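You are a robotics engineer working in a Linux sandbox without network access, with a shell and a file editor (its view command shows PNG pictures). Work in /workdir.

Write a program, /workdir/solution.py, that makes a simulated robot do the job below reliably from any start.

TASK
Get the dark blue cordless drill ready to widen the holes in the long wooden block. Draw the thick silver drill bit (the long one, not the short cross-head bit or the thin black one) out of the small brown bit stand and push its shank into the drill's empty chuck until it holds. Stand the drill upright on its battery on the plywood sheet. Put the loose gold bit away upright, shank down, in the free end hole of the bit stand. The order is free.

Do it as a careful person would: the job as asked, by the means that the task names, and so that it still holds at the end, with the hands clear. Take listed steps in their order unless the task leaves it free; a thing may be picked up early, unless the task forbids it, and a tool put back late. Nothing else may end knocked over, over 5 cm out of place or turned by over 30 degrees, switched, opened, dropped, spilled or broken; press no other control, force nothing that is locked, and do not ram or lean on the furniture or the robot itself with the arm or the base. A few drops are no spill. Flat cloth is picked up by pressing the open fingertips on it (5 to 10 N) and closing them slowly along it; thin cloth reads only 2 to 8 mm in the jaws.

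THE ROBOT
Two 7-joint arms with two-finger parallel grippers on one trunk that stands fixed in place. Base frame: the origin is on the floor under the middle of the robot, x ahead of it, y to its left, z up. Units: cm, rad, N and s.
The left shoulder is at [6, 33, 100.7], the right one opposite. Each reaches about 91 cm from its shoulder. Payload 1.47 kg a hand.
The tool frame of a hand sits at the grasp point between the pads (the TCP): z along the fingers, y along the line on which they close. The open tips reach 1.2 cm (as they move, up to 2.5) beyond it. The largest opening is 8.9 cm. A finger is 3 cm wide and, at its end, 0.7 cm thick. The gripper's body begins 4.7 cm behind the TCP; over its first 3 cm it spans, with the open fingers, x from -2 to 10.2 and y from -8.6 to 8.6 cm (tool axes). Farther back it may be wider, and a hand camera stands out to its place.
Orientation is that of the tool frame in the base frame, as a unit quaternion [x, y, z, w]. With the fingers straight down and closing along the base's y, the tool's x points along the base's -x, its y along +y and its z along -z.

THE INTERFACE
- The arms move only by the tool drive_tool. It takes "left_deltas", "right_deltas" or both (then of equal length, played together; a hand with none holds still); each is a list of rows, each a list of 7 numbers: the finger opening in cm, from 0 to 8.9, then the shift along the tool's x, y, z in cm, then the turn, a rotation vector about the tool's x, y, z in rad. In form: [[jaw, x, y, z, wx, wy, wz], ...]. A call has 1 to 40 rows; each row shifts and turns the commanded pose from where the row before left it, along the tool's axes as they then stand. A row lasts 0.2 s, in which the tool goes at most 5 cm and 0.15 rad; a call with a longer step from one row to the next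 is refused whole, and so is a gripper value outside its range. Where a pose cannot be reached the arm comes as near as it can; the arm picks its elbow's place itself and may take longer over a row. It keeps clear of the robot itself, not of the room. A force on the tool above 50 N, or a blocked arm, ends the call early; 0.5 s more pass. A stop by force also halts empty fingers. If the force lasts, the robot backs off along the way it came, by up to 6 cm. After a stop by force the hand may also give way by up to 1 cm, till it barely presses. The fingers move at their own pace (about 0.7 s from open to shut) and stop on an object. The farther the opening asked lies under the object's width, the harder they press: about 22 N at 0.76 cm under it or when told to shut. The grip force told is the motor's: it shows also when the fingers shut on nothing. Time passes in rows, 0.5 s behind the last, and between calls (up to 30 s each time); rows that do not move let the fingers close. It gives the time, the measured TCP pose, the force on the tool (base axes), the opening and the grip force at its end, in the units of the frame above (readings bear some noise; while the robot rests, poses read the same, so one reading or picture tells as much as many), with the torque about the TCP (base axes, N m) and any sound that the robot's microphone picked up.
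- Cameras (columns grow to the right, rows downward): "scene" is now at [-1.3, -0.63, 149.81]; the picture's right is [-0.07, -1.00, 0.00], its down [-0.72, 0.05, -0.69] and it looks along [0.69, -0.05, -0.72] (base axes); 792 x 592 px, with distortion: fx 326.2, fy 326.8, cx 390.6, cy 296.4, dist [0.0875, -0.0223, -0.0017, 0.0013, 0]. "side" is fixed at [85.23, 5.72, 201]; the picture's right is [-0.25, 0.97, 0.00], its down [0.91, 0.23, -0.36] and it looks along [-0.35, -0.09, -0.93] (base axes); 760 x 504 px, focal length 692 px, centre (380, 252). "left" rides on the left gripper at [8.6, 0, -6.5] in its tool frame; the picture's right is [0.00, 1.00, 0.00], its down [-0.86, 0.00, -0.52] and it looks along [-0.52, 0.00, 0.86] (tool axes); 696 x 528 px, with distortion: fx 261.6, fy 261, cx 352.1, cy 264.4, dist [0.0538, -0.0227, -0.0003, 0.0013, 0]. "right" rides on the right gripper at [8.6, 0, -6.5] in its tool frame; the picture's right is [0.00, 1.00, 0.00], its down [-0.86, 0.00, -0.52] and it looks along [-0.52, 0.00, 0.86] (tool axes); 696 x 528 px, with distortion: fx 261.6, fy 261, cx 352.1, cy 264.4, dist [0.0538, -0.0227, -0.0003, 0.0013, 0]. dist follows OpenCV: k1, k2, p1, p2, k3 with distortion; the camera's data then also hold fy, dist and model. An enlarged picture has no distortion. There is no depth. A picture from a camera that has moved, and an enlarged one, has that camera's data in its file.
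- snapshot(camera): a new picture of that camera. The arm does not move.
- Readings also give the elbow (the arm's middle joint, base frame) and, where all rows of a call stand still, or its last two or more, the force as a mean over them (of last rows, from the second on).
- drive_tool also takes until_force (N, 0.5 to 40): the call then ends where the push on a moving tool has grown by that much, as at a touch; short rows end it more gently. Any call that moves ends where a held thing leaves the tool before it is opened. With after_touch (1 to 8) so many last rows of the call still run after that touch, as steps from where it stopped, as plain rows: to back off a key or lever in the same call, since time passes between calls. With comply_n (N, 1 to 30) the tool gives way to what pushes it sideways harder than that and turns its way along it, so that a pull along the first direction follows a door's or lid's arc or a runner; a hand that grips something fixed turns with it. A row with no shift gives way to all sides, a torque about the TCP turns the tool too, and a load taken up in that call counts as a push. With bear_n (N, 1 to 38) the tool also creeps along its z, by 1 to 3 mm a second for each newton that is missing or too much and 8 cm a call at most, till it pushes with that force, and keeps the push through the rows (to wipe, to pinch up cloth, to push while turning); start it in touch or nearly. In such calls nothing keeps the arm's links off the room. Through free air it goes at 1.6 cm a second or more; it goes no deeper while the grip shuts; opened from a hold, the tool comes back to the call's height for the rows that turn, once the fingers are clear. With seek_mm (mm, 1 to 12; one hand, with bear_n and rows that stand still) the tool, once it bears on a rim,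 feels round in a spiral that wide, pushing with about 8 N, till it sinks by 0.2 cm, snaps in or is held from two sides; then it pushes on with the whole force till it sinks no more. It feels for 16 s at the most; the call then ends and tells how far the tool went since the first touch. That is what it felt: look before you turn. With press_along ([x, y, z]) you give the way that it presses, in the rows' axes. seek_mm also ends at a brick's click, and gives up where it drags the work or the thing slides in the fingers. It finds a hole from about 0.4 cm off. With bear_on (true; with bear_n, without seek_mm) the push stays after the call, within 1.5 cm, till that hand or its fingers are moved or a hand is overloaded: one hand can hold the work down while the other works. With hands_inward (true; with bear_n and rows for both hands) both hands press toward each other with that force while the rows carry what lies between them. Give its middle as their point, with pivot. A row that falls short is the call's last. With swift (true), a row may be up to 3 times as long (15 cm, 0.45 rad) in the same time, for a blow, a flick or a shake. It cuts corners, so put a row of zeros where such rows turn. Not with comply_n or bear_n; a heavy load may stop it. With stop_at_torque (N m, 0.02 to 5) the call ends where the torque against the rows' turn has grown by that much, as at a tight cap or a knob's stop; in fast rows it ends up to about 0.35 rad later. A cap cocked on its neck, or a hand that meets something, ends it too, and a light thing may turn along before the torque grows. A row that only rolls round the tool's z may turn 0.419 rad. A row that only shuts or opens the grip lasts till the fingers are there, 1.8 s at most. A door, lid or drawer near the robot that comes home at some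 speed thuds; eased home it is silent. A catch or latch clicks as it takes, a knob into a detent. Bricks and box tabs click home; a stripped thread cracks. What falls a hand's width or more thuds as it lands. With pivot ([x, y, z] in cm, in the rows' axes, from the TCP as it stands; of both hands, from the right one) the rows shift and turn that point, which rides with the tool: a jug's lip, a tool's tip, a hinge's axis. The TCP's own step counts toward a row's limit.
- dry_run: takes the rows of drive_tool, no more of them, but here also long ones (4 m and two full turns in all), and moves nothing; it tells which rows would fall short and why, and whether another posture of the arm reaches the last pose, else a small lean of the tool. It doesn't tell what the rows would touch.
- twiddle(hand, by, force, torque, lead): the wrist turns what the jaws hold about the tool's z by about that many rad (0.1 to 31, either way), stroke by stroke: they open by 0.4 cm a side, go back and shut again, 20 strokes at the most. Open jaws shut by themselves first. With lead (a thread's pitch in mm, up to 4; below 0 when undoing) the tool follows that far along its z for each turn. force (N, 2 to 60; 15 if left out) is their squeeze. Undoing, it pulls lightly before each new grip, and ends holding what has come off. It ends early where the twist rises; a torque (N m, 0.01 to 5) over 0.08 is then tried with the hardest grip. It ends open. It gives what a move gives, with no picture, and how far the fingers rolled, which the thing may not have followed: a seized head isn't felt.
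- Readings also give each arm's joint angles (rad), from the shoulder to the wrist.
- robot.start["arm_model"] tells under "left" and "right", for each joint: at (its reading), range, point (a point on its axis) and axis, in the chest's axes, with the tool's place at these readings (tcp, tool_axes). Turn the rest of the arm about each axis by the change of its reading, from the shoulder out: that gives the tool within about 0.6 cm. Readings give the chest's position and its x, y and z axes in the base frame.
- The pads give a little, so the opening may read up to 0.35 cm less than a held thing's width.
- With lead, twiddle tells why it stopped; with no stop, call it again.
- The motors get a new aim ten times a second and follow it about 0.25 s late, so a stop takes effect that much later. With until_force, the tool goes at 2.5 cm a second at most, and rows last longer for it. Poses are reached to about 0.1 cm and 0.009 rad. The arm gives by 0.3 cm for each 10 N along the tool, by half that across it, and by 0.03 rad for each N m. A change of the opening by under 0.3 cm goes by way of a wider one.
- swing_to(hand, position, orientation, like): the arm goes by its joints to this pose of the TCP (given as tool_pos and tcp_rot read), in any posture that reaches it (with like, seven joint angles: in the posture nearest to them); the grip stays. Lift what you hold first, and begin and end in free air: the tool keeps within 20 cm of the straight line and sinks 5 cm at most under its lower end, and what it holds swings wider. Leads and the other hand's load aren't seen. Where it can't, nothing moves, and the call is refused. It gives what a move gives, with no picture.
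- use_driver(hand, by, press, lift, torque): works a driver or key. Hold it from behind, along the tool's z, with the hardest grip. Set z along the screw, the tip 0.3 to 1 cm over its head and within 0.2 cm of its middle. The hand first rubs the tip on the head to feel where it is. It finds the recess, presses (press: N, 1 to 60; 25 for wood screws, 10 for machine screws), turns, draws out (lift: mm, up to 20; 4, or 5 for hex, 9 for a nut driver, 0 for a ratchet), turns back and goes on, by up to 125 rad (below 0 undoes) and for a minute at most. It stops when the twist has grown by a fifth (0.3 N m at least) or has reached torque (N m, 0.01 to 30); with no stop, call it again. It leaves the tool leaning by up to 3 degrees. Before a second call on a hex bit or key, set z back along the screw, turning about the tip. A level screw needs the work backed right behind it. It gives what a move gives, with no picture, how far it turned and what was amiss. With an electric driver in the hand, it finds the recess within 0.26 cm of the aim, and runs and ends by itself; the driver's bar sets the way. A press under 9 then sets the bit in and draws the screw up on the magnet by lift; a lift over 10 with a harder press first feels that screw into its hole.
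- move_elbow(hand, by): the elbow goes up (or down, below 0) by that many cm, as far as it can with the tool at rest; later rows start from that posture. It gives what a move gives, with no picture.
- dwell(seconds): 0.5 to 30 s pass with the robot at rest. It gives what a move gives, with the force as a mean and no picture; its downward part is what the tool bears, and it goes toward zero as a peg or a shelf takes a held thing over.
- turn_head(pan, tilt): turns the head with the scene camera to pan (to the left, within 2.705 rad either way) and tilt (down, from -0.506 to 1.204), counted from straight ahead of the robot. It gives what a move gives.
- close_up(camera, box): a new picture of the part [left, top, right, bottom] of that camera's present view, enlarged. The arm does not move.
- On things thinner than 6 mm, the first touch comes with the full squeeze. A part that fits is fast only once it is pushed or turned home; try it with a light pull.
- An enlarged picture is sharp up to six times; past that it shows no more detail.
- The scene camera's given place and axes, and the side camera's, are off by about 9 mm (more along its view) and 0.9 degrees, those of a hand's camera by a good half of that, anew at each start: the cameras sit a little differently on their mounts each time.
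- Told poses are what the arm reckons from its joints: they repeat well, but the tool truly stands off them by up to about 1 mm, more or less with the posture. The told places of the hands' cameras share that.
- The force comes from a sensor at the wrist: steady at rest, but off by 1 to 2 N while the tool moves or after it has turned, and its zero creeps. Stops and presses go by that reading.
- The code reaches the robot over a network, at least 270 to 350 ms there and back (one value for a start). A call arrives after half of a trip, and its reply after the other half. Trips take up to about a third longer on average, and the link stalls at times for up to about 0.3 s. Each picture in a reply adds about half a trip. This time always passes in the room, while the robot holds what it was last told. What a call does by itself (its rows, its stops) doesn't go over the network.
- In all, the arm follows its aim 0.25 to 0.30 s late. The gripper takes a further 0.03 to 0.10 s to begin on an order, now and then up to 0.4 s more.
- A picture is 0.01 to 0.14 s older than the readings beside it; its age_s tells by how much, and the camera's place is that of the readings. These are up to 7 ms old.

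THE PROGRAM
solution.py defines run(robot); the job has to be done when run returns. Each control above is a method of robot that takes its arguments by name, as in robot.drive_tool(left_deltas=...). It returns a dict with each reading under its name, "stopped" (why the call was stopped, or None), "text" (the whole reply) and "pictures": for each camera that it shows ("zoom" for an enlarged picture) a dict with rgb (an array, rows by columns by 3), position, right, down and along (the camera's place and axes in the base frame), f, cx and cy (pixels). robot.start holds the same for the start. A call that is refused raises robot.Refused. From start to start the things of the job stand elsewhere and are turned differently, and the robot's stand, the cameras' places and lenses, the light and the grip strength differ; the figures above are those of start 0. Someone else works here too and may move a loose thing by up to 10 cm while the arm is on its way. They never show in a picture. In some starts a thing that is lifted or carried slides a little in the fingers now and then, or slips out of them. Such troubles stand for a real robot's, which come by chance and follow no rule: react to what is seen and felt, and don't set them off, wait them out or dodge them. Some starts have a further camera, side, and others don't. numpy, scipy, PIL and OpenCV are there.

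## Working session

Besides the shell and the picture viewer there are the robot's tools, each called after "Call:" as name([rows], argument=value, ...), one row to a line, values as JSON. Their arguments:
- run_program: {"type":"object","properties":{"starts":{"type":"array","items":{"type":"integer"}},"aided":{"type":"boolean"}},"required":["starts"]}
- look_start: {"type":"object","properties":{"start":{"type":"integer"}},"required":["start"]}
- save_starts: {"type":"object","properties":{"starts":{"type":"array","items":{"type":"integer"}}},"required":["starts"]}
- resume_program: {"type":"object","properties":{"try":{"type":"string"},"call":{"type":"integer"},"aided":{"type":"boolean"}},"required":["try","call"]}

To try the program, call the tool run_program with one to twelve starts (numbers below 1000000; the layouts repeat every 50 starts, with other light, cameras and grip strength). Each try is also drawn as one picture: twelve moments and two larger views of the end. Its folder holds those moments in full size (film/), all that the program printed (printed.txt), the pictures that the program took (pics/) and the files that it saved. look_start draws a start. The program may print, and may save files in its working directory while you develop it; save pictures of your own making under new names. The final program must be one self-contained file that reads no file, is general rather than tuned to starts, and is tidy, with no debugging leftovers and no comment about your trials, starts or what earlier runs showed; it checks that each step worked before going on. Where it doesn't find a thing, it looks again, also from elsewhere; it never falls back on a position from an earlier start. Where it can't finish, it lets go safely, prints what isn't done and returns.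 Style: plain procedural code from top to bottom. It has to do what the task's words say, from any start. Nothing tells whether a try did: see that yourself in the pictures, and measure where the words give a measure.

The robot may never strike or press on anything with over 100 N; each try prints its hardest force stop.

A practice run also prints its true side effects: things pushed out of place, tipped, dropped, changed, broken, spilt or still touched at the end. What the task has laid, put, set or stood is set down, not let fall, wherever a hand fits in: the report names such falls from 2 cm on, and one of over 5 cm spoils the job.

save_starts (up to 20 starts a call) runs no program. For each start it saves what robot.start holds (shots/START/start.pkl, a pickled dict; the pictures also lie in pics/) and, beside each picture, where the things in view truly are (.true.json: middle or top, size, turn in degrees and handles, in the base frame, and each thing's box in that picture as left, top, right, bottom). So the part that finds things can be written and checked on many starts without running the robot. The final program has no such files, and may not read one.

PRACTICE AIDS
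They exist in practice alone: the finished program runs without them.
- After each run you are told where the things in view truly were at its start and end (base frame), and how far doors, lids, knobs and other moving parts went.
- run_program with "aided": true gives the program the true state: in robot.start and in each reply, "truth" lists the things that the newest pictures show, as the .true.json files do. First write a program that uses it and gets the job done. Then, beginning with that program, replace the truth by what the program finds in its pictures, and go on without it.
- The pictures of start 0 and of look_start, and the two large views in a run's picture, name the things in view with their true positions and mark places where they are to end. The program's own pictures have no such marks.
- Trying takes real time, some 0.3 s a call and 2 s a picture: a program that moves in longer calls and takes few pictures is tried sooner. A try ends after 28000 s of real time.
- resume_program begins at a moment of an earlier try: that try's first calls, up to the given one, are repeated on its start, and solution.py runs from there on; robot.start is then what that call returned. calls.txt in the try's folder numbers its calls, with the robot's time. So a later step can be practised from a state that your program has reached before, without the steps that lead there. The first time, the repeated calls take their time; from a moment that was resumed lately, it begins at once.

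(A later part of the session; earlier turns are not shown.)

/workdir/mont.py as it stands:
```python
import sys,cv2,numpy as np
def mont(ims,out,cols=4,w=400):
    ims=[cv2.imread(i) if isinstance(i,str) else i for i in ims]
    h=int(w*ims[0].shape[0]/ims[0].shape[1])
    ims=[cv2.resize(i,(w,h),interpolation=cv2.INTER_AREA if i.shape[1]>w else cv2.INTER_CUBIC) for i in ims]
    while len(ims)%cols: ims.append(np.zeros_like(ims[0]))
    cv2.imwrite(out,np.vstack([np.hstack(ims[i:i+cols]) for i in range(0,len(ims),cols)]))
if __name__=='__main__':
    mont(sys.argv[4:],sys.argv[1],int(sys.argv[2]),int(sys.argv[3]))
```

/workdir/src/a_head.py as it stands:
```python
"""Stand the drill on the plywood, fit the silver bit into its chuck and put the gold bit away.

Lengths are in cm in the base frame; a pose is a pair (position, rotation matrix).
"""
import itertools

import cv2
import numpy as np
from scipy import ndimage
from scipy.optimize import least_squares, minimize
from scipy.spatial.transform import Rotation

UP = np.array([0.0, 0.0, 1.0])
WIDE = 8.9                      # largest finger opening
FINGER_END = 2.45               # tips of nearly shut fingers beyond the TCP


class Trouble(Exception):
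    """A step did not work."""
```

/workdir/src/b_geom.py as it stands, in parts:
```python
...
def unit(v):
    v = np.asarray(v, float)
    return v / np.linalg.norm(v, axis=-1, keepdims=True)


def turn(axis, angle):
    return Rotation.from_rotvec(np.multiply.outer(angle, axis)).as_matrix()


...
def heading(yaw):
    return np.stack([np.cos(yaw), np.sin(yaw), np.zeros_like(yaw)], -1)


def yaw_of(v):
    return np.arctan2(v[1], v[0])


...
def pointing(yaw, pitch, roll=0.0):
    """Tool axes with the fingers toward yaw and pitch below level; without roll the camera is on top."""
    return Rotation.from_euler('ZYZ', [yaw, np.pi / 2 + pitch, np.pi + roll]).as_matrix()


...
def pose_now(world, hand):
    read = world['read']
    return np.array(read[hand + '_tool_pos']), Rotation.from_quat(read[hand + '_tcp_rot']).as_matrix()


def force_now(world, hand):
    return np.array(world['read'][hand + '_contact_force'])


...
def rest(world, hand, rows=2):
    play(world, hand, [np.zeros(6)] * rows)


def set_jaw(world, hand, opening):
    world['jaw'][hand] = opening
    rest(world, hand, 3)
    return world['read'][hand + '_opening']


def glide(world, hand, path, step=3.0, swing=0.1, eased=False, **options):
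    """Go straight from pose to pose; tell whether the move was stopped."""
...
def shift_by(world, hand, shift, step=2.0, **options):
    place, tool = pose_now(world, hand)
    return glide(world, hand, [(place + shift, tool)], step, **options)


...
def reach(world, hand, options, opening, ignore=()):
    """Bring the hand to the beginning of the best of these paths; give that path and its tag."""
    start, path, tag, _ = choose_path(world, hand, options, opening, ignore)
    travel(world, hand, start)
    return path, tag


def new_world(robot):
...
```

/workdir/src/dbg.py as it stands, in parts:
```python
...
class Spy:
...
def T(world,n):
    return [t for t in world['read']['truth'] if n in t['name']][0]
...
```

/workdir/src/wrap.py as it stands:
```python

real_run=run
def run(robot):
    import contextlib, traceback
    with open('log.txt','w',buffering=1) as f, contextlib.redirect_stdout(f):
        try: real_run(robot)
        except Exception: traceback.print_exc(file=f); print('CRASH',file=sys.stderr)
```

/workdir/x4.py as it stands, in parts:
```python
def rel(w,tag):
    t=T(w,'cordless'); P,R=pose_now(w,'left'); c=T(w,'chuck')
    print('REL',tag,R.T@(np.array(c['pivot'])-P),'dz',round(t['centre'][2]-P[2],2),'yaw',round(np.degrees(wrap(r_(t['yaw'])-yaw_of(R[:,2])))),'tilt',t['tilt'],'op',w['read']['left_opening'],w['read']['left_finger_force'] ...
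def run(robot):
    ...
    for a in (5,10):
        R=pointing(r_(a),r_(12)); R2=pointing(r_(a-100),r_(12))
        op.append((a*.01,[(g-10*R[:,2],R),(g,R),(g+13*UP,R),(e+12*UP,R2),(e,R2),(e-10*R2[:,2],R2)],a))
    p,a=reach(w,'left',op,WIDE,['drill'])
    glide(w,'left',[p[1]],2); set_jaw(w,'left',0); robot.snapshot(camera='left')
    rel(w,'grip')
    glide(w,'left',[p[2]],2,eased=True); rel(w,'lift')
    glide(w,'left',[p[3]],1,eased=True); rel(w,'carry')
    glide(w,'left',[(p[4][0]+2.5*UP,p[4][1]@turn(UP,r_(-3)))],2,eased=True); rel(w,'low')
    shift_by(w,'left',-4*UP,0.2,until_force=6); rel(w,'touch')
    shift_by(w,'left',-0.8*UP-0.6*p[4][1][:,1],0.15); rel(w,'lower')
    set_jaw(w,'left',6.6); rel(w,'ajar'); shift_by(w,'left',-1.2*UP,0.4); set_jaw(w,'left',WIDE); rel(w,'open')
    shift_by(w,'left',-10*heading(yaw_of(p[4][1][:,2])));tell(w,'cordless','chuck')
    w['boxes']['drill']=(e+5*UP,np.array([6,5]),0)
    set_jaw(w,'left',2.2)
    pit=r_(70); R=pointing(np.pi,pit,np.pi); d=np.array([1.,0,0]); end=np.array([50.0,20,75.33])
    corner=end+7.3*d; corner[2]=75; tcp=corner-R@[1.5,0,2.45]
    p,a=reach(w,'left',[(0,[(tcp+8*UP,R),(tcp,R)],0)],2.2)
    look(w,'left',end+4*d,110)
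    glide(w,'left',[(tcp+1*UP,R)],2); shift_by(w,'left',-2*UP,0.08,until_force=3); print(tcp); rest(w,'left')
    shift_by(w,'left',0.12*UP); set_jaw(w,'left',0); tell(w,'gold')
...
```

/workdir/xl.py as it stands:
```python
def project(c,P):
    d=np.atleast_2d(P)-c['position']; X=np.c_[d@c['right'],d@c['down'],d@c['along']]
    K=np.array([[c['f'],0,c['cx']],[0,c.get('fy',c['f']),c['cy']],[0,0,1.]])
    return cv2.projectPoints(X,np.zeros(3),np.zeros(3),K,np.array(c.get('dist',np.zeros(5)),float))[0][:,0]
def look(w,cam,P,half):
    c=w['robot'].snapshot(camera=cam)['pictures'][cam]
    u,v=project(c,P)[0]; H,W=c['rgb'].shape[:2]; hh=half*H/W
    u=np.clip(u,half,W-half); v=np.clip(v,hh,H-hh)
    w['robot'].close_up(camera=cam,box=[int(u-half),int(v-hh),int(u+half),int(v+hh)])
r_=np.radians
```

```bash
cd /workdir && grep -v -e '^-\?[0-9]* (' -e snapshot -e close_up runs/009*/log.txt | sed 's/ q \[[^]]*\]//' | cut -c1-220 | awk '/REL open/{f=1} f||/REL/';  python3 mont.py v/a.jpg 3 500 $(ls runs/009*/pics/*zoom.png)
```

```text
REL grip [ 3.43  2.53 -1.3 ] dz -8.16 yaw -95 tilt 0 op 5.5 27.6 [ 5.3  8.  -1.2]
REL lift [ 2.76  2.18 -1.14] dz -8.97 yaw -86 tilt 5 op 5.38 22.7 [  4.5   5.9 -16.1]
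REL carry [ 2.76  2.21 -0.76] dz -8.94 yaw -86 tilt 5 op 5.38 22.9 [  1.9   1.7 -15.2]
REL low [ 2.82  2.24 -0.79] dz -8.77 yaw -85 tilt 7 op 5.38 22.8 [  1.9   1.7 -15.1]
REL touch [ 2.76  2.28 -0.81] dz -8.82 yaw -85 tilt 7 op 5.38 22.5 [  0.1   0.3 -11.4]
REL lower [ 2.76  2.22 -0.78] dz -8.7 yaw -85 tilt 8 op 5.38 22.5 [-2.3  2.4  4.9]
REL ajar [ 2.74  2.85 -1.04] dz -8.64 yaw -86 tilt 7 op 6.59 0.2 [-1.   0.9 -7.9]
REL open [ 4.22  3.9  -2.26] dz -7.11 yaw -87 tilt 5 op 8.9 0.1 [-2.2 -1.5  0.2]
   # 15 play<glide<shift_by l t 45.8 [59.45, -12.15, 103.13] F [-3.7, 1.3, -0.8] op 8.9 0.5  
   T drill chuck [55.3, -8.8, 107.3] [-0.87, 0.49, 0.02] 4.0
   T cordless angle drill [55.2, -12.6, 96.0] 150.0 16 [81.7, 110.2]
   # 16 play<rest<set_jaw l t 47.7 [59.57, -11.95, 103.51] F [-2.2, 2.5, 5.2] op 6.11 28.0  {'_mean force': [-2.28, 2.19, 4.23]}
   # 17 travel<reach l t 51.3 [56.53, 15.11, 101.85] F [1.7, 4.3, -11.3] op 5.63 28.0  
   # 18 travel<reach l t 52.7 [55.22, 16.08, 95.64] F [0.2, -0.3, -4.0] op 5.6 27.9  
   # 19 travel<reach l t 54.8 [56.57, 19.91, 85.97] F [-4.5, 6.1, -8.3] op 5.5 28.0  
   # 22 play<glide l t 57.5 [57.55, 20.03, 80.63] F [-1.3, 7.5, 19.9] op 5.47 27.9  {'heard': 'click, click'}
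   # 23 play<glide<shift_by l t 59.7 [57.35, 19.98, 81.13] F [-14.8, 1.3, 10.4] op 5.47 27.8 in row 7 (left hand): TOUCH 
[56.73 20.   77.82]
   # 24 play<rest l t 60.9 [57.54, 19.99, 81.14] F [-10.1, 0.3, 8.7] op 5.47 28.5  {'_mean force': [-11.7, 0.61, 9.38]}
   # 25 play<glide<shift_by l t 62.0 [57.61, 20.01, 81.14] F [-7.2, -0.8, 5.6] op 5.47 27.8  
   # 26 play<rest<set_jaw l t 63.5 [57.7, 20.03, 81.16] F [-5.9, -0.8, 5.1] op 5.47 28.1  {'_mean force': [-6.42, -0.81, 5.22]}
   T gold drill bit [54.8, 20.1, 75.3] 90.0 90 [74.9, 75.8]
[-5.12  0.06  8.19] [ 0.93 -0.   -0.36]
   # 29 play<glide<shift_by l t 66.4 [57.35, 20.1, 88.14] F [-6.0, -0.4, -11.4] op 5.44 28.4  
   T gold drill bit [54.8, 20.1, 75.3] 90.0 90 [74.8, 75.8]
   # 30 travel<reach l t 70.0 [55.0, 18.4, 100.08] F [-5.6, 0.1, -11.0] op 5.25 27.7  
   # 31 travel<reach l t 71.8 [53.87, 20.43, 96.67] F [0.8, -1.8, -2.5] op 0.0 22.6 (left hand): the held thing left the tool 
Traceback (most recent call last):
  File "solution.py", line 409, in run
    try: real_run(robot)
         ~~~~~~~~^^^^^^^
  File "solution.py", line 394, in run
    p,a=reach(w,'left',op,1.6); tell(w,'gold'); R=p[0][1]
        ~~~~~^^^^^^^^^^^^^^^^^
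  File "solution.py", line 302, in reach
    travel(world, hand, start)
    ~~~~~~^^^^^^^^^^^^^^^^^^^^
  File "solution.py", line 295, in travel
    raise Trouble(f'the {hand} arm was stopped on its way')
<run_path>.Trouble: the left arm was stopped on its way
```

View /workdir/v/a.jpg

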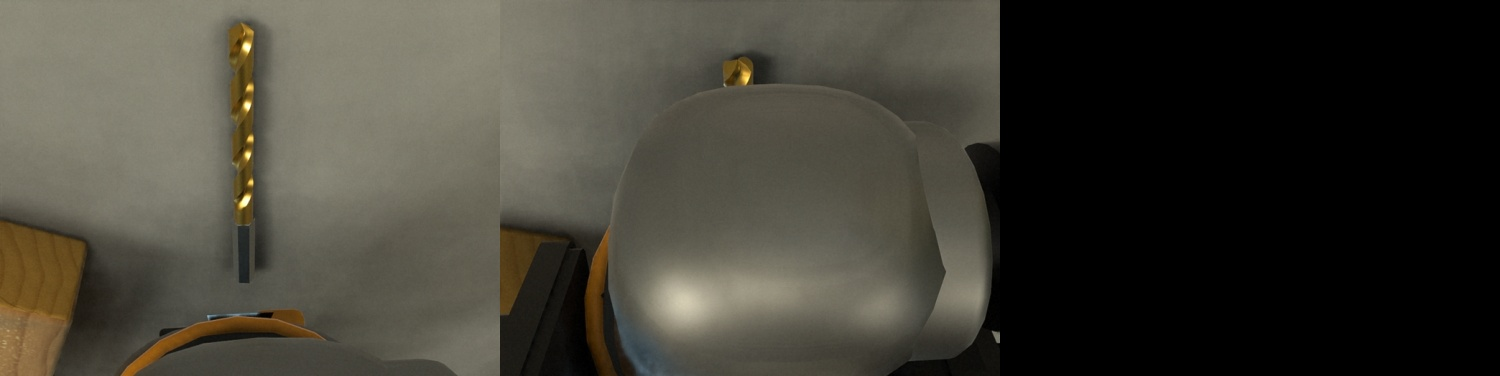

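```bash
cd /workdir && python3 - <<'E'
s=open('x4.py').read()
a=s.index("    glide(w,'left',[(p[4][0]+2.5"); b=s.index("    shift_by(w,'left',-10*heading")
s=s[:a]+'''    glide(w,'left',[(p[4][0]+2.5*UP,p[4][1])],2,eased=True); rel(w,'low')
    shift_by(w,'left',-4*UP,0.2,until_force=6); rel(w,'touch')
    shift_by(w,'left',-0.4*UP,0.15); rel(w,'lower')
    for j,dz in((6.8,1.3),(WIDE,0)):
        set_jaw(w,'left',j); rel(w,'ajar'); shift_by(w,'left',-dz*UP,0.3)
        for i in range(10):
            rest(w,'left',3); F=np.array(w['read']['left_mean force']); rel(w,F)
            if np.linalg.norm(F)<0.8: break
            shift_by(w,'left',0.7*unit(F),0.3)
    rel(w,'open')
'''+s[b:]
open('x4.py','w').write(s)
E
cat src/a_head.py src/b_geom.py src/dbg.py xl.py x4.py src/wrap.py > solution.py
```

```text
(no output)
```

Call:
run_program(starts=[7], aided=true)

```text
start 7: the program ran to its end; ended at 79 s after 35 calls; force stops 0; side effects: none; picture: runs/010_start7/film.png
truly, at the start (base frame, cm): drill chuck middle [65.0, 31.0, 106.2], turned to -0.0 degrees (shut 0.0, open 360.0); cordless angle drill middle [65.0, 33.1, 94.4], turned -90.0 degrees; plywood sheet top [62.0, -22.0, 76.2], turned 90.0 degrees; gold drill bit middle [54.8, 20.0, 75.3], turned 90.0 degrees; first bit stand hole top [51.2, 28.6, 76.0], turned -23.0 degrees; thick silver drill bit middle [44.8, 31.4, 80.7], turned -23.0 degrees; cross-head driver bit middle [41.6, 32.8, 79.5], turned -23.0 degrees
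truly, at the end (base frame, cm): drill chuck middle [53.5, -21.0, 107.4], turned to 0.1 degrees (shut 0.0, open 360.0); cordless angle drill middle [55.5, -21.3, 95.6], turned 171.0 degrees; plywood sheet top [62.0, -22.0, 76.2], turned 90.0 degrees; gold drill bit middle [56.5, 20.5, 75.3], turned 82.0 degrees; first bit stand hole top [51.2, 28.6, 76.0], turned -23.0 degrees; thin black drill bit middle [48.0, 30.0, 80.7], turned -23.0 degrees; thick silver drill bit middle [44.8, 31.4, 80.7], turned -23.0 degrees; bit stand middle [46.4, 30.7, 76.7], turned 67.0 degrees; cross-head driver bit middle [41.6, 32.8, 79.5], turned -23.0 degrees; bar clamp middle [42.4, 5.5, 68.1], turned 152.0 degrees; wooden block middle [55.6, -4.2, 80.6], turned 90.0 degrees; masking tape strip middle [80.2, 15.9, 75.0], turned 170.0 degrees; masking tape strip middle [81.2, 25.7, 75.0], turned 172.0 degrees; sliding clamp jaw middle [39.7, 6.9, 67.6], slid to 4.17 (shut 0.0, open 13.5); clamp pump lever middle [34.4, 9.8, 63.6], turned to -0.0 degrees (shut 0.0, open 19.0); masking tape strip middle [89.7, 19.6, 75.0], turned 83.0 degrees
truly, parts that move: drill chuck turns from 0 (shut) to 360 (open) degrees: -0 at the start, -0.2 to 0.1 on the way, 0.1 at the end; drill direction switch slides from -5 (shut) to 5 (open) mm: 5 at the start, 5 to 5 on the way, 5 at the end; drill trigger slides from 0 (shut) to 7 (open) mm: -0 at the start, -0 to -0 on the way, -0 at the end; sliding clamp jaw slides from 0 (shut) to 135 (open) mm: 41.7 at the start, 41.7 to 41.7 on the way, 41.7 at the end; clamp release button slides from 0 (shut) to 5 (open) mm: -0 at the start, -0 to -0 on the way, -0 at the end; escape key slides from 0 (shut) to 4 (open) mm: -0 at the start, -0 to -0 on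 the way, -0 at the end; zoom key slides from 0 (shut) to 2 (open) mm: -0 at the start, -0 to -0 on the way, -0 at the end; accent key slides from 0 (shut) to 4 (open) mm: -0 at the start, -0 to -0 on the way, -0 at the end
CRASH
```

```bash
cd /workdir && grep -v -e '^-\?[0-9]* (' -e snapshot -e close_up runs/010*/log.txt | sed 's/ q \[[^]]*\]//' | cut -c1-260 | awk '/REL open/{f=1} f||/REL/';  python3 mont.py v/a.jpg 3 500 $(ls runs/010*/pics/*zoom.png)
```

```text
REL grip [ 3.6   2.51 -1.23] dz -8.02 yaw -95 tilt 0 op 5.57 27.7 [ 4.3  5.7 -1.1]
REL lift [ 2.92  2.65 -1.29] dz -8.67 yaw -95 tilt 3 op 5.47 25.5 [  4.5   5.8 -16.5]
REL carry [ 2.82  2.58 -0.97] dz -8.86 yaw -90 tilt 1 op 5.38 22.6 [  2.2   1.4 -15.1]
REL low [ 2.88  2.55 -0.94] dz -8.88 yaw -90 tilt 1 op 5.38 22.8 [  2.    1.6 -15.3]
REL touch [ 2.85  2.59 -0.91] dz -8.81 yaw -90 tilt 1 op 5.38 22.5 [  1.2  -1.1 -11.2]
REL lower [ 2.85  2.63 -0.95] dz -8.8 yaw -90 tilt 1 op 5.38 22.5 [ 2.3 -1.6 -5. ]
REL ajar [ 2.84  3.09 -0.94] dz -8.83 yaw -94 tilt 0 op 6.78 0.1 [ 1.5  1.1 -5.2]
REL [-2.34 -0.52  1.96] [ 4.45  2.99 -1.37] dz -7.15 yaw -94 tilt 0 op 6.88 1.3 [-2.3 -0.5  1.9]
REL [ 0.22  0.1  -0.4 ] [ 4.09  2.52 -1.44] dz -7.5 yaw -94 tilt 0 op 6.85 0.1 [ 0.3  0.2 -0.4]
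REL ajar [ 4.09  2.52 -1.43] dz -7.5 yaw -94 tilt 0 op 8.9 0.1 [ 0.1  0.  -0.4]
REL [ 0.18  0.15 -0.26] [ 4.09  2.52 -1.44] dz -7.5 yaw -94 tilt 0 op 8.9 0.0 [ 0.4  0.  -0.2]
REL open [ 4.09  2.52 -1.44] dz -7.5 yaw -94 tilt 0 op 8.9 0.0 [ 0.4  0.  -0.2]
   # 20 play<glide<shift_by l t 53.9 [58.38, -12.13, 103.12] F [0.0, -0.2, -0.2] op 8.9 0.0  
   T drill chuck [53.5, -21.0, 107.4] [-0.99, 0.16, 0.0] 0.1
   T cordless angle drill [55.5, -21.3, 95.6] 171.0 0 [81.8, 109.3]
   # 21 play<rest<set_jaw l t 55.8 [58.41, -12.12, 103.1] F [0.3, 0.0, -0.3] op 2.18 0.0  {'_mean force': [0.1, -0.07, -0.24]}
   # 22 travel<reach l t 59.4 [54.64, 15.45, 96.66] F [0.6, 4.7, -0.5] op 2.18 0.0  
   # 23 travel<reach l t 61.0 [54.48, 14.55, 93.98] F [0.3, 5.2, -0.6] op 2.18 0.0  
   # 24 travel<reach l t 62.9 [56.81, 20.06, 85.84] F [0.3, 8.0, -1.4] op 2.18 0.0  
   # 27 play<glide l t 65.6 [56.66, 20.03, 78.76] F [0.6, 7.9, -0.9] op 2.18 0.1  
   # 28 play<glide<shift_by l t 69.5 [56.72, 20.01, 77.92] F [-0.1, -0.1, 0.3] op 2.18 0.1 in row 16 (left hand): TOUCH 
[56.73 20.   77.82]
   # 29 play<rest l t 70.8 [56.72, 20.0, 77.93] F [-0.1, -0.1, 0.0] op 2.18 0.1  {'_mean force': [-0.02, -0.1, -0.02]}
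   # 30 play<glide<shift_by l t 71.9 [56.7, 20.0, 78.02] F [0.0, 0.1, -0.1] op 2.18 0.1  
   # 31 play<rest<set_jaw l t 73.8 [56.7, 20.0, 78.02] F [0.0, -0.2, -0.1] op 0.58 27.4  {'_mean force': [-0.02, -0.15, -0.09]}
   T gold drill bit [54.8, 20.0, 75.3] 91.0 90 [74.9, 75.8]
[-5.38  0.    4.81] [ 0.94  0.   -0.34]
   # 34 play<glide<shift_by l t 76.7 [56.64, 20.0, 86.04] F [-0.4, 0.0, -0.3] op 0.0 23.0  
   T gold drill bit [56.5, 20.5, 75.3] 82.0 90 [74.8, 75.8]
   # 35 travel<reach l t 78.5 [56.65, 20.0, 86.02] F [-0.1, 0.0, -0.2] op 0.0 22.5 (left hand): the held thing left the tool 
Traceback (most recent call last):
  File "solution.py", line 415, in run
    try: real_run(robot)
         ~~~~~~~~^^^^^^^
  File "solution.py", line 400, in run
    p,a=reach(w,'left',op,1.6); tell(w,'gold'); R=p[0][1]
        ~~~~~^^^^^^^^^^^^^^^^^
  File "solution.py", line 302, in reach
    travel(world, hand, start)
    ~~~~~~^^^^^^^^^^^^^^^^^^^^
  File "solution.py", line 295, in travel
    raise Trouble(f'the {hand} arm was stopped on its way')
<run_path>.Trouble: the left arm was stopped on its way
```

View /workdir/v/a.jpg

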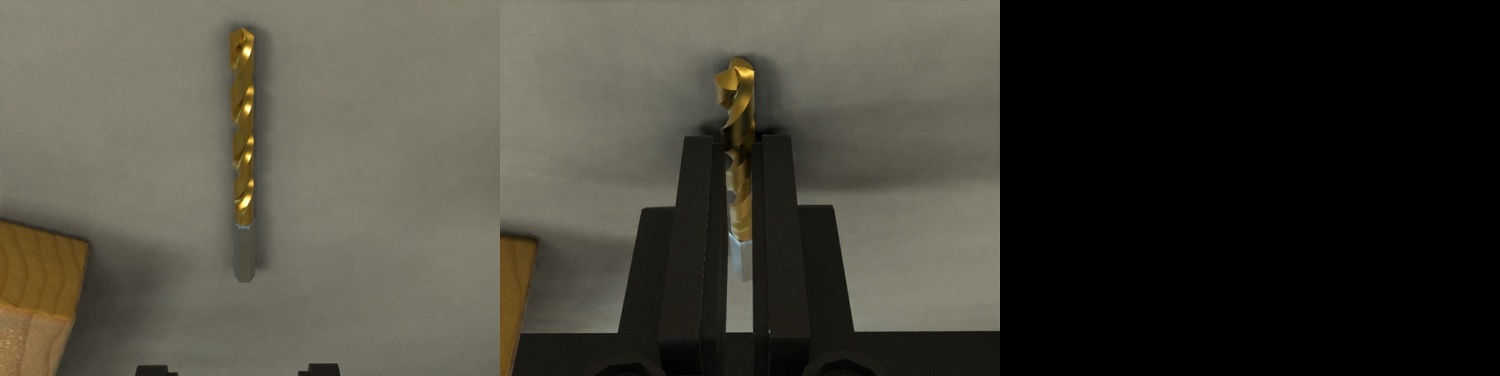

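```bash
cd /workdir && cat > x6.py <<'E'
def run(robot):
    robot=Spy(robot); w=new_world(robot)
    o=np.array(T(w,'cordless')['centre'])-[65,33.1,94.4]
    w['boxes']={'block':(np.array([55.6,-4.2,85.1])+o,np.array([18,4.5]),0.),'drill':(np.array([65,33.5,108.1])+o,np.array([3.5,5]),0.)}
    reach(w,'right',[(0,[(np.array([42,-50,112.]),pointing(r_(60),r_(30)))],0)],WIDE)
    set_jaw(w,'left',1.8); first=True
    def st(tag):
        g=T(w,'gold'); print('REL',tag,pose_now(w,'left')[0],force_now(w,'left'),w['read']['left_opening'],w['read']['left_finger_force'],g['centre'],g['yaw'],g['tilt'],(w['read']['stopped'] or '')[25:60])
    for pit,dz in((90,0.05),(80,0.05),(70,0.05),(70,-0.05),(60,-0.05),(70,0.12)):
        g=T(w,'gold'); d=heading(r_(g['yaw']-90)); d*=np.sign(d[0]); end=np.array(g['centre'])-4.75*d
        R=pointing(yaw_of(-d),r_(pit),np.pi)
        corner=end+8*d; corner[2]=75; tcp=corner-R@[1.5,0,2.45]
        if first: reach(w,'left',[(0,[(tcp+8*UP,R),(tcp,R)],0)],2.2); first=False
        glide(w,'left',[(tcp+1.5*UP,R)],2); robot.snapshot(camera='left'); shift_by(w,'left',-2.5*UP,0.1,until_force=3); st(('touch',pit,dz,tcp[2]))
        shift_by(w,'left',dz*UP); set_jaw(w,'left',0); st('shut')
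        shift_by(w,'left',1.5*UP,0.5); rest(w,'left',10); st('lift')
        if w['read']['left_opening']>0.3:
            P=pose_now(w,'left')[0]; R2=turn(np.cross(d,UP),r_(12))@R
            glide(w,'left',[(P+0.8*UP,R2)]); st('tilted')
            for i in range(3): shift_by(w,'left',-0.6*UP,0.2); st('press')
            glide(w,'left',[(P-1.2*UP,R2)])
        set_jaw(w,'left',1.8); shift_by(w,'left',2*UP); robot.snapshot(camera='left'); rest(w,'left')
E
cat src/a_head.py src/b_geom.py src/dbg.py xl.py x6.py src/wrap.py > solution.py
```

```text
(no output)
```

Call:
run_program(starts=[21], aided=true)

```text
start 21: the program ran to its end; ended at 166 s after 99 calls; force stops 0; side effects: none; picture: runs/011_start21/film.png
truly, at the start (base frame, cm): drill chuck middle [65.0, 26.1, 106.2], turned to -0.0 degrees (shut 0.0, open 360.0); cordless angle drill middle [65.0, 28.1, 94.4], turned -90.0 degrees; plywood sheet top [62.0, -27.0, 76.2], turned 90.0 degrees; gold drill bit middle [54.7, 15.0, 75.3], turned 90.0 degrees; first bit stand hole top [84.7, 26.0, 76.0], turned -14.0 degrees; wooden block middle [55.7, -9.2, 80.6], turned 90.0 degrees; bar clamp middle [42.4, 0.5, 68.1], turned 152.0 degrees; drill direction switch middle [65.5, 28.9, 96.2], slid to 0.5 (shut -0.5, open 0.5)
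truly, at the end (base frame, cm): drill chuck middle [69.2, 25.6, 106.2], turned to 4.8 degrees (shut 0.0, open 360.0); cordless angle drill middle [68.3, 27.4, 94.4], turned -63.0 degrees; plywood sheet top [62.0, -27.0, 76.2], turned 90.0 degrees; gold drill bit middle [58.0, 15.0, 75.3], turned 91.0 degrees; first bit stand hole top [85.6, 26.1, 76.0], turned -15.0 degrees; two amp-hour battery pack middle [68.4, 27.1, 78.6], turned -63.0 degrees; drill trigger middle [68.5, 27.0, 92.9], slid to -0.0 (shut 0.0, open 0.7); cross-head driver bit middle [75.4, 28.9, 79.5], turned -15.0 degrees; masking tape strip middle [80.2, 10.9, 75.0], turned 170.0 degrees; drill direction switch middle [68.4, 28.3, 96.2], slid to 0.5 (shut -0.5, open 0.5); masking tape strip middle [81.2, 20.8, 75.0], turned 172.0 degrees; thick silver drill bit middle [79.1, 27.8, 80.8], turned -15.0 degrees; bar clamp middle [42.4, 0.5, 68.1], turned 152.0 degrees; bit stand middle [80.5, 27.5, 76.7], turned 75.0 degrees; wooden block middle [55.7, -9.2, 80.6], turned 90.0 degrees; thin black drill bit middle [82.2, 27.1, 80.7], turned -17.0 degrees
truly, parts that move: drill chuck turns from 0 (shut) to 360 (open) degrees: -0 at the start, -0 to 11.8 on the way, 4.8 at the end; drill direction switch slides from -5 (shut) to 5 (open) mm: 5 at the start, 5 to 5 on the way, 5 at the end; drill trigger slides from 0 (shut) to 7 (open) mm: -0 at the start, -0 to -0 on the way, -0 at the end; sliding clamp jaw slides from 0 (shut) to 135 (open) mm: 41.7 at the start, 41.7 to 41.7 on the way, 41.7 at the end; clamp release button slides from 0 (shut) to 5 (open) mm: -0 at the start, -0 to -0 on the way, -0 at the end
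```

```bash
cd /workdir && grep -e REL -e Error -e Trouble runs/011*/log.txt | cut -c5-130
```

```text
('touch', 90, 0.05, np.float64(77.45)) [56.5  14.97 77.53] [-0.2  0.3  0.7] 1.76 0.1 [54.7, 15.0, 75.3] 90.0 90 and): the forc
shut [56.51 14.97 77.52] [-0.1  0.2  0. ] 0.6 22.4 [54.7, 15.0, 75.3] 90.0 90 
lift [56.45 14.98 78.98] [ 0.   0.2 -0.1] 0.6 22.3 [54.7, 15.0, 76.8] 90.0 90 
tilted [56.45 14.95 79.81] [ 0.   0.  -0.3] 0.6 22.4 [55.2, 15.0, 77.3] 89.0 78 
press [56.48 14.97 79.24] [-0.1  0.  -0.2] 0.6 21.8 [55.2, 15.0, 76.7] 89.0 78 
press [56.56 15.02 78.63] [0.7 0.6 1.2] 0.6 22.1 [55.3, 15.0, 76.2] 87.0 79 
press [56.58 15.   78.2 ] [0.  0.7 3.1] 0.56 22.2 [55.3, 15.0, 75.9] 87.0 83 
('touch', 80, 0.05, np.float64(77.6732512613803)) [57.59 14.97 77.73] [0.  0.  0.6] 1.8 0.0 [55.3, 15.0, 75.3] 90.0 90 and): t
shut [57.6  14.97 77.73] [0.  0.1 0.2] 0.56 21.9 [55.3, 15.0, 75.3] 90.0 90 
lift [57.57 15.05 79.29] [-0.1  0.  -0.1] 0.56 22.2 [55.2, 15.1, 76.9] 90.0 90 
tilted [57.6  15.01 80.18] [-0.1  0.3  0. ] 0.0 18.4 [56.0, 15.0, 75.3] 91.0 90 
press [57.62 15.   80.15] [0.  0.4 0.1] 0.0 18.6 [56.0, 15.0, 75.3] 91.0 90 nd): the held thing left the tool; 
press [57.61 14.99 79.56] [0.2 0.4 0.3] 0.0 18.9 [56.0, 15.0, 75.3] 91.0 90 
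press [57.61 15.03 79.  ] [0.  0.4 0.1] 0.0 18.3 [56.0, 15.0, 75.3] 91.0 90 
('touch', 70, 0.05, np.float64(77.81527713591397)) [58.7  14.86 77.85] [0.  0.  0.6] 1.8 0.0 [56.0, 14.8, 75.3] 91.0 90 and): 
shut [58.7  14.86 77.86] [ 0.1 -0.1  0.1] 0.56 22.4 [56.0, 14.8, 75.3] 91.0 90 
lift [58.69 14.87 79.37] [ 0.4 -0.1 -0.2] 0.56 22.4 [56.0, 14.8, 76.8] 91.0 90 
tilted [58.69 14.94 80.22] [ 0.   0.1 -0.5] 0.56 22.4 [56.6, 14.9, 77.2] 97.0 78 
press [58.69 14.87 79.59] [ 0.1 -0.1  0. ] 0.56 21.9 [56.6, 14.8, 76.5] 96.0 78 
press [58.74 14.87 79.09] [ 0.7 -0.1  0.7] 0.56 22.7 [56.6, 14.8, 76.1] 95.0 80 
press [58.71 14.87 78.41] [ 0.4 -0.2  0.8] 0.56 22.0 [56.6, 14.9, 75.7] 93.0 85 
('touch', 70, -0.05, np.float64(77.81527713591397)) [59.27 14.95 77.86] [-0.1 -0.1  0.7] 1.8 0.0 [56.6, 14.9, 75.3] 91.0 90 an
shut [59.28 14.92 77.83] [ 0.2 -1.2  1.7] 0.56 22.0 [56.6, 14.9, 75.3] 91.0 90 
lift [59.23 14.96 79.29] [-0.1  0.  -0.3] 0.56 21.8 [56.5, 14.9, 76.8] 91.0 90 
tilted [59.21 14.96 80.13] [ 0.  -0.2  0.1] 0.56 22.4 [57.1, 14.9, 77.1] 96.0 78 
press [59.22 14.93 79.42] [ 0.  -0.3  0. ] 0.56 22.0 [57.1, 14.9, 76.4] 96.0 78 
press [59.3  14.93 78.87] [0.6 0.  0.9] 0.56 21.5 [57.1, 14.9, 76.0] 95.0 81 
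press [59.19 14.95 78.26] [0.1 0.  0.4] 0.56 22.6 [57.0, 14.9, 75.7] 93.0 86 
('touch', 60, -0.05, np.float64(77.87176223927187)) [60.33 15.1  77.91] [0.4 0.1 1.3] 1.8 0.0 [57.1, 15.0, 75.3] 91.0 90 and):
shut [60.38 15.06 77.89] [ 0.1 -0.1  0.1] 0.56 21.8 [57.0, 15.0, 75.3] 92.0 90 
lift [60.31 15.06 79.34] [ 0.2 -0.1  0.1] 0.56 22.2 [57.0, 15.0, 76.8] 92.0 90 
tilted [60.26 15.14 80.06] [ 0.1  0.3 -0.1] 0.56 21.7 [57.5, 15.1, 76.8] 96.0 78 
press [60.34 15.02 79.51] [0.3 0.  0. ] 0.56 22.4 [57.6, 15.0, 76.3] 96.0 78 
press [60.28 15.03 78.95] [ 0.5 -0.2  0.7] 0.56 21.8 [57.5, 15.0, 76.0] 94.0 82 
press [60.3  15.03 78.35] [0.8 0.1 0.7] 0.56 22.3 [57.5, 15.0, 75.6] 93.0 86 
('touch', 70, 0.12, np.float64(77.81527713591397)) [60.12 15.13 77.85] [0.  0.1 0.2] 1.8 0.0 [57.5, 15.1, 75.3] 91.0 90 and): 
shut [60.11 15.12 77.96] [0.1 0.1 0.1] 0.56 22.4 [57.5, 15.1, 75.3] 91.0 90 
lift [60.09 15.11 79.44] [ 0.  -0.1 -0.2] 0.56 22.2 [57.5, 15.1, 76.8] 91.0 90 
tilted [60.1  15.15 80.24] [-0.3 -0.2 -0.1] 0.56 22.1 [58.1, 15.1, 77.1] 95.0 79 
press [60.14 15.14 79.7 ] [0.  0.1 0. ] 0.56 22.2 [58.1, 15.1, 76.6] 95.0 79 
press [60.16 15.14 79.05] [0.3 0.1 0.4] 0.56 22.2 [58.1, 15.1, 76.1] 95.0 81 
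press [60.16 15.13 78.48] [ 0.3 -0.1  0.2] 0.56 22.4 [58.1, 15.1, 75.7] 93.0 85 
```

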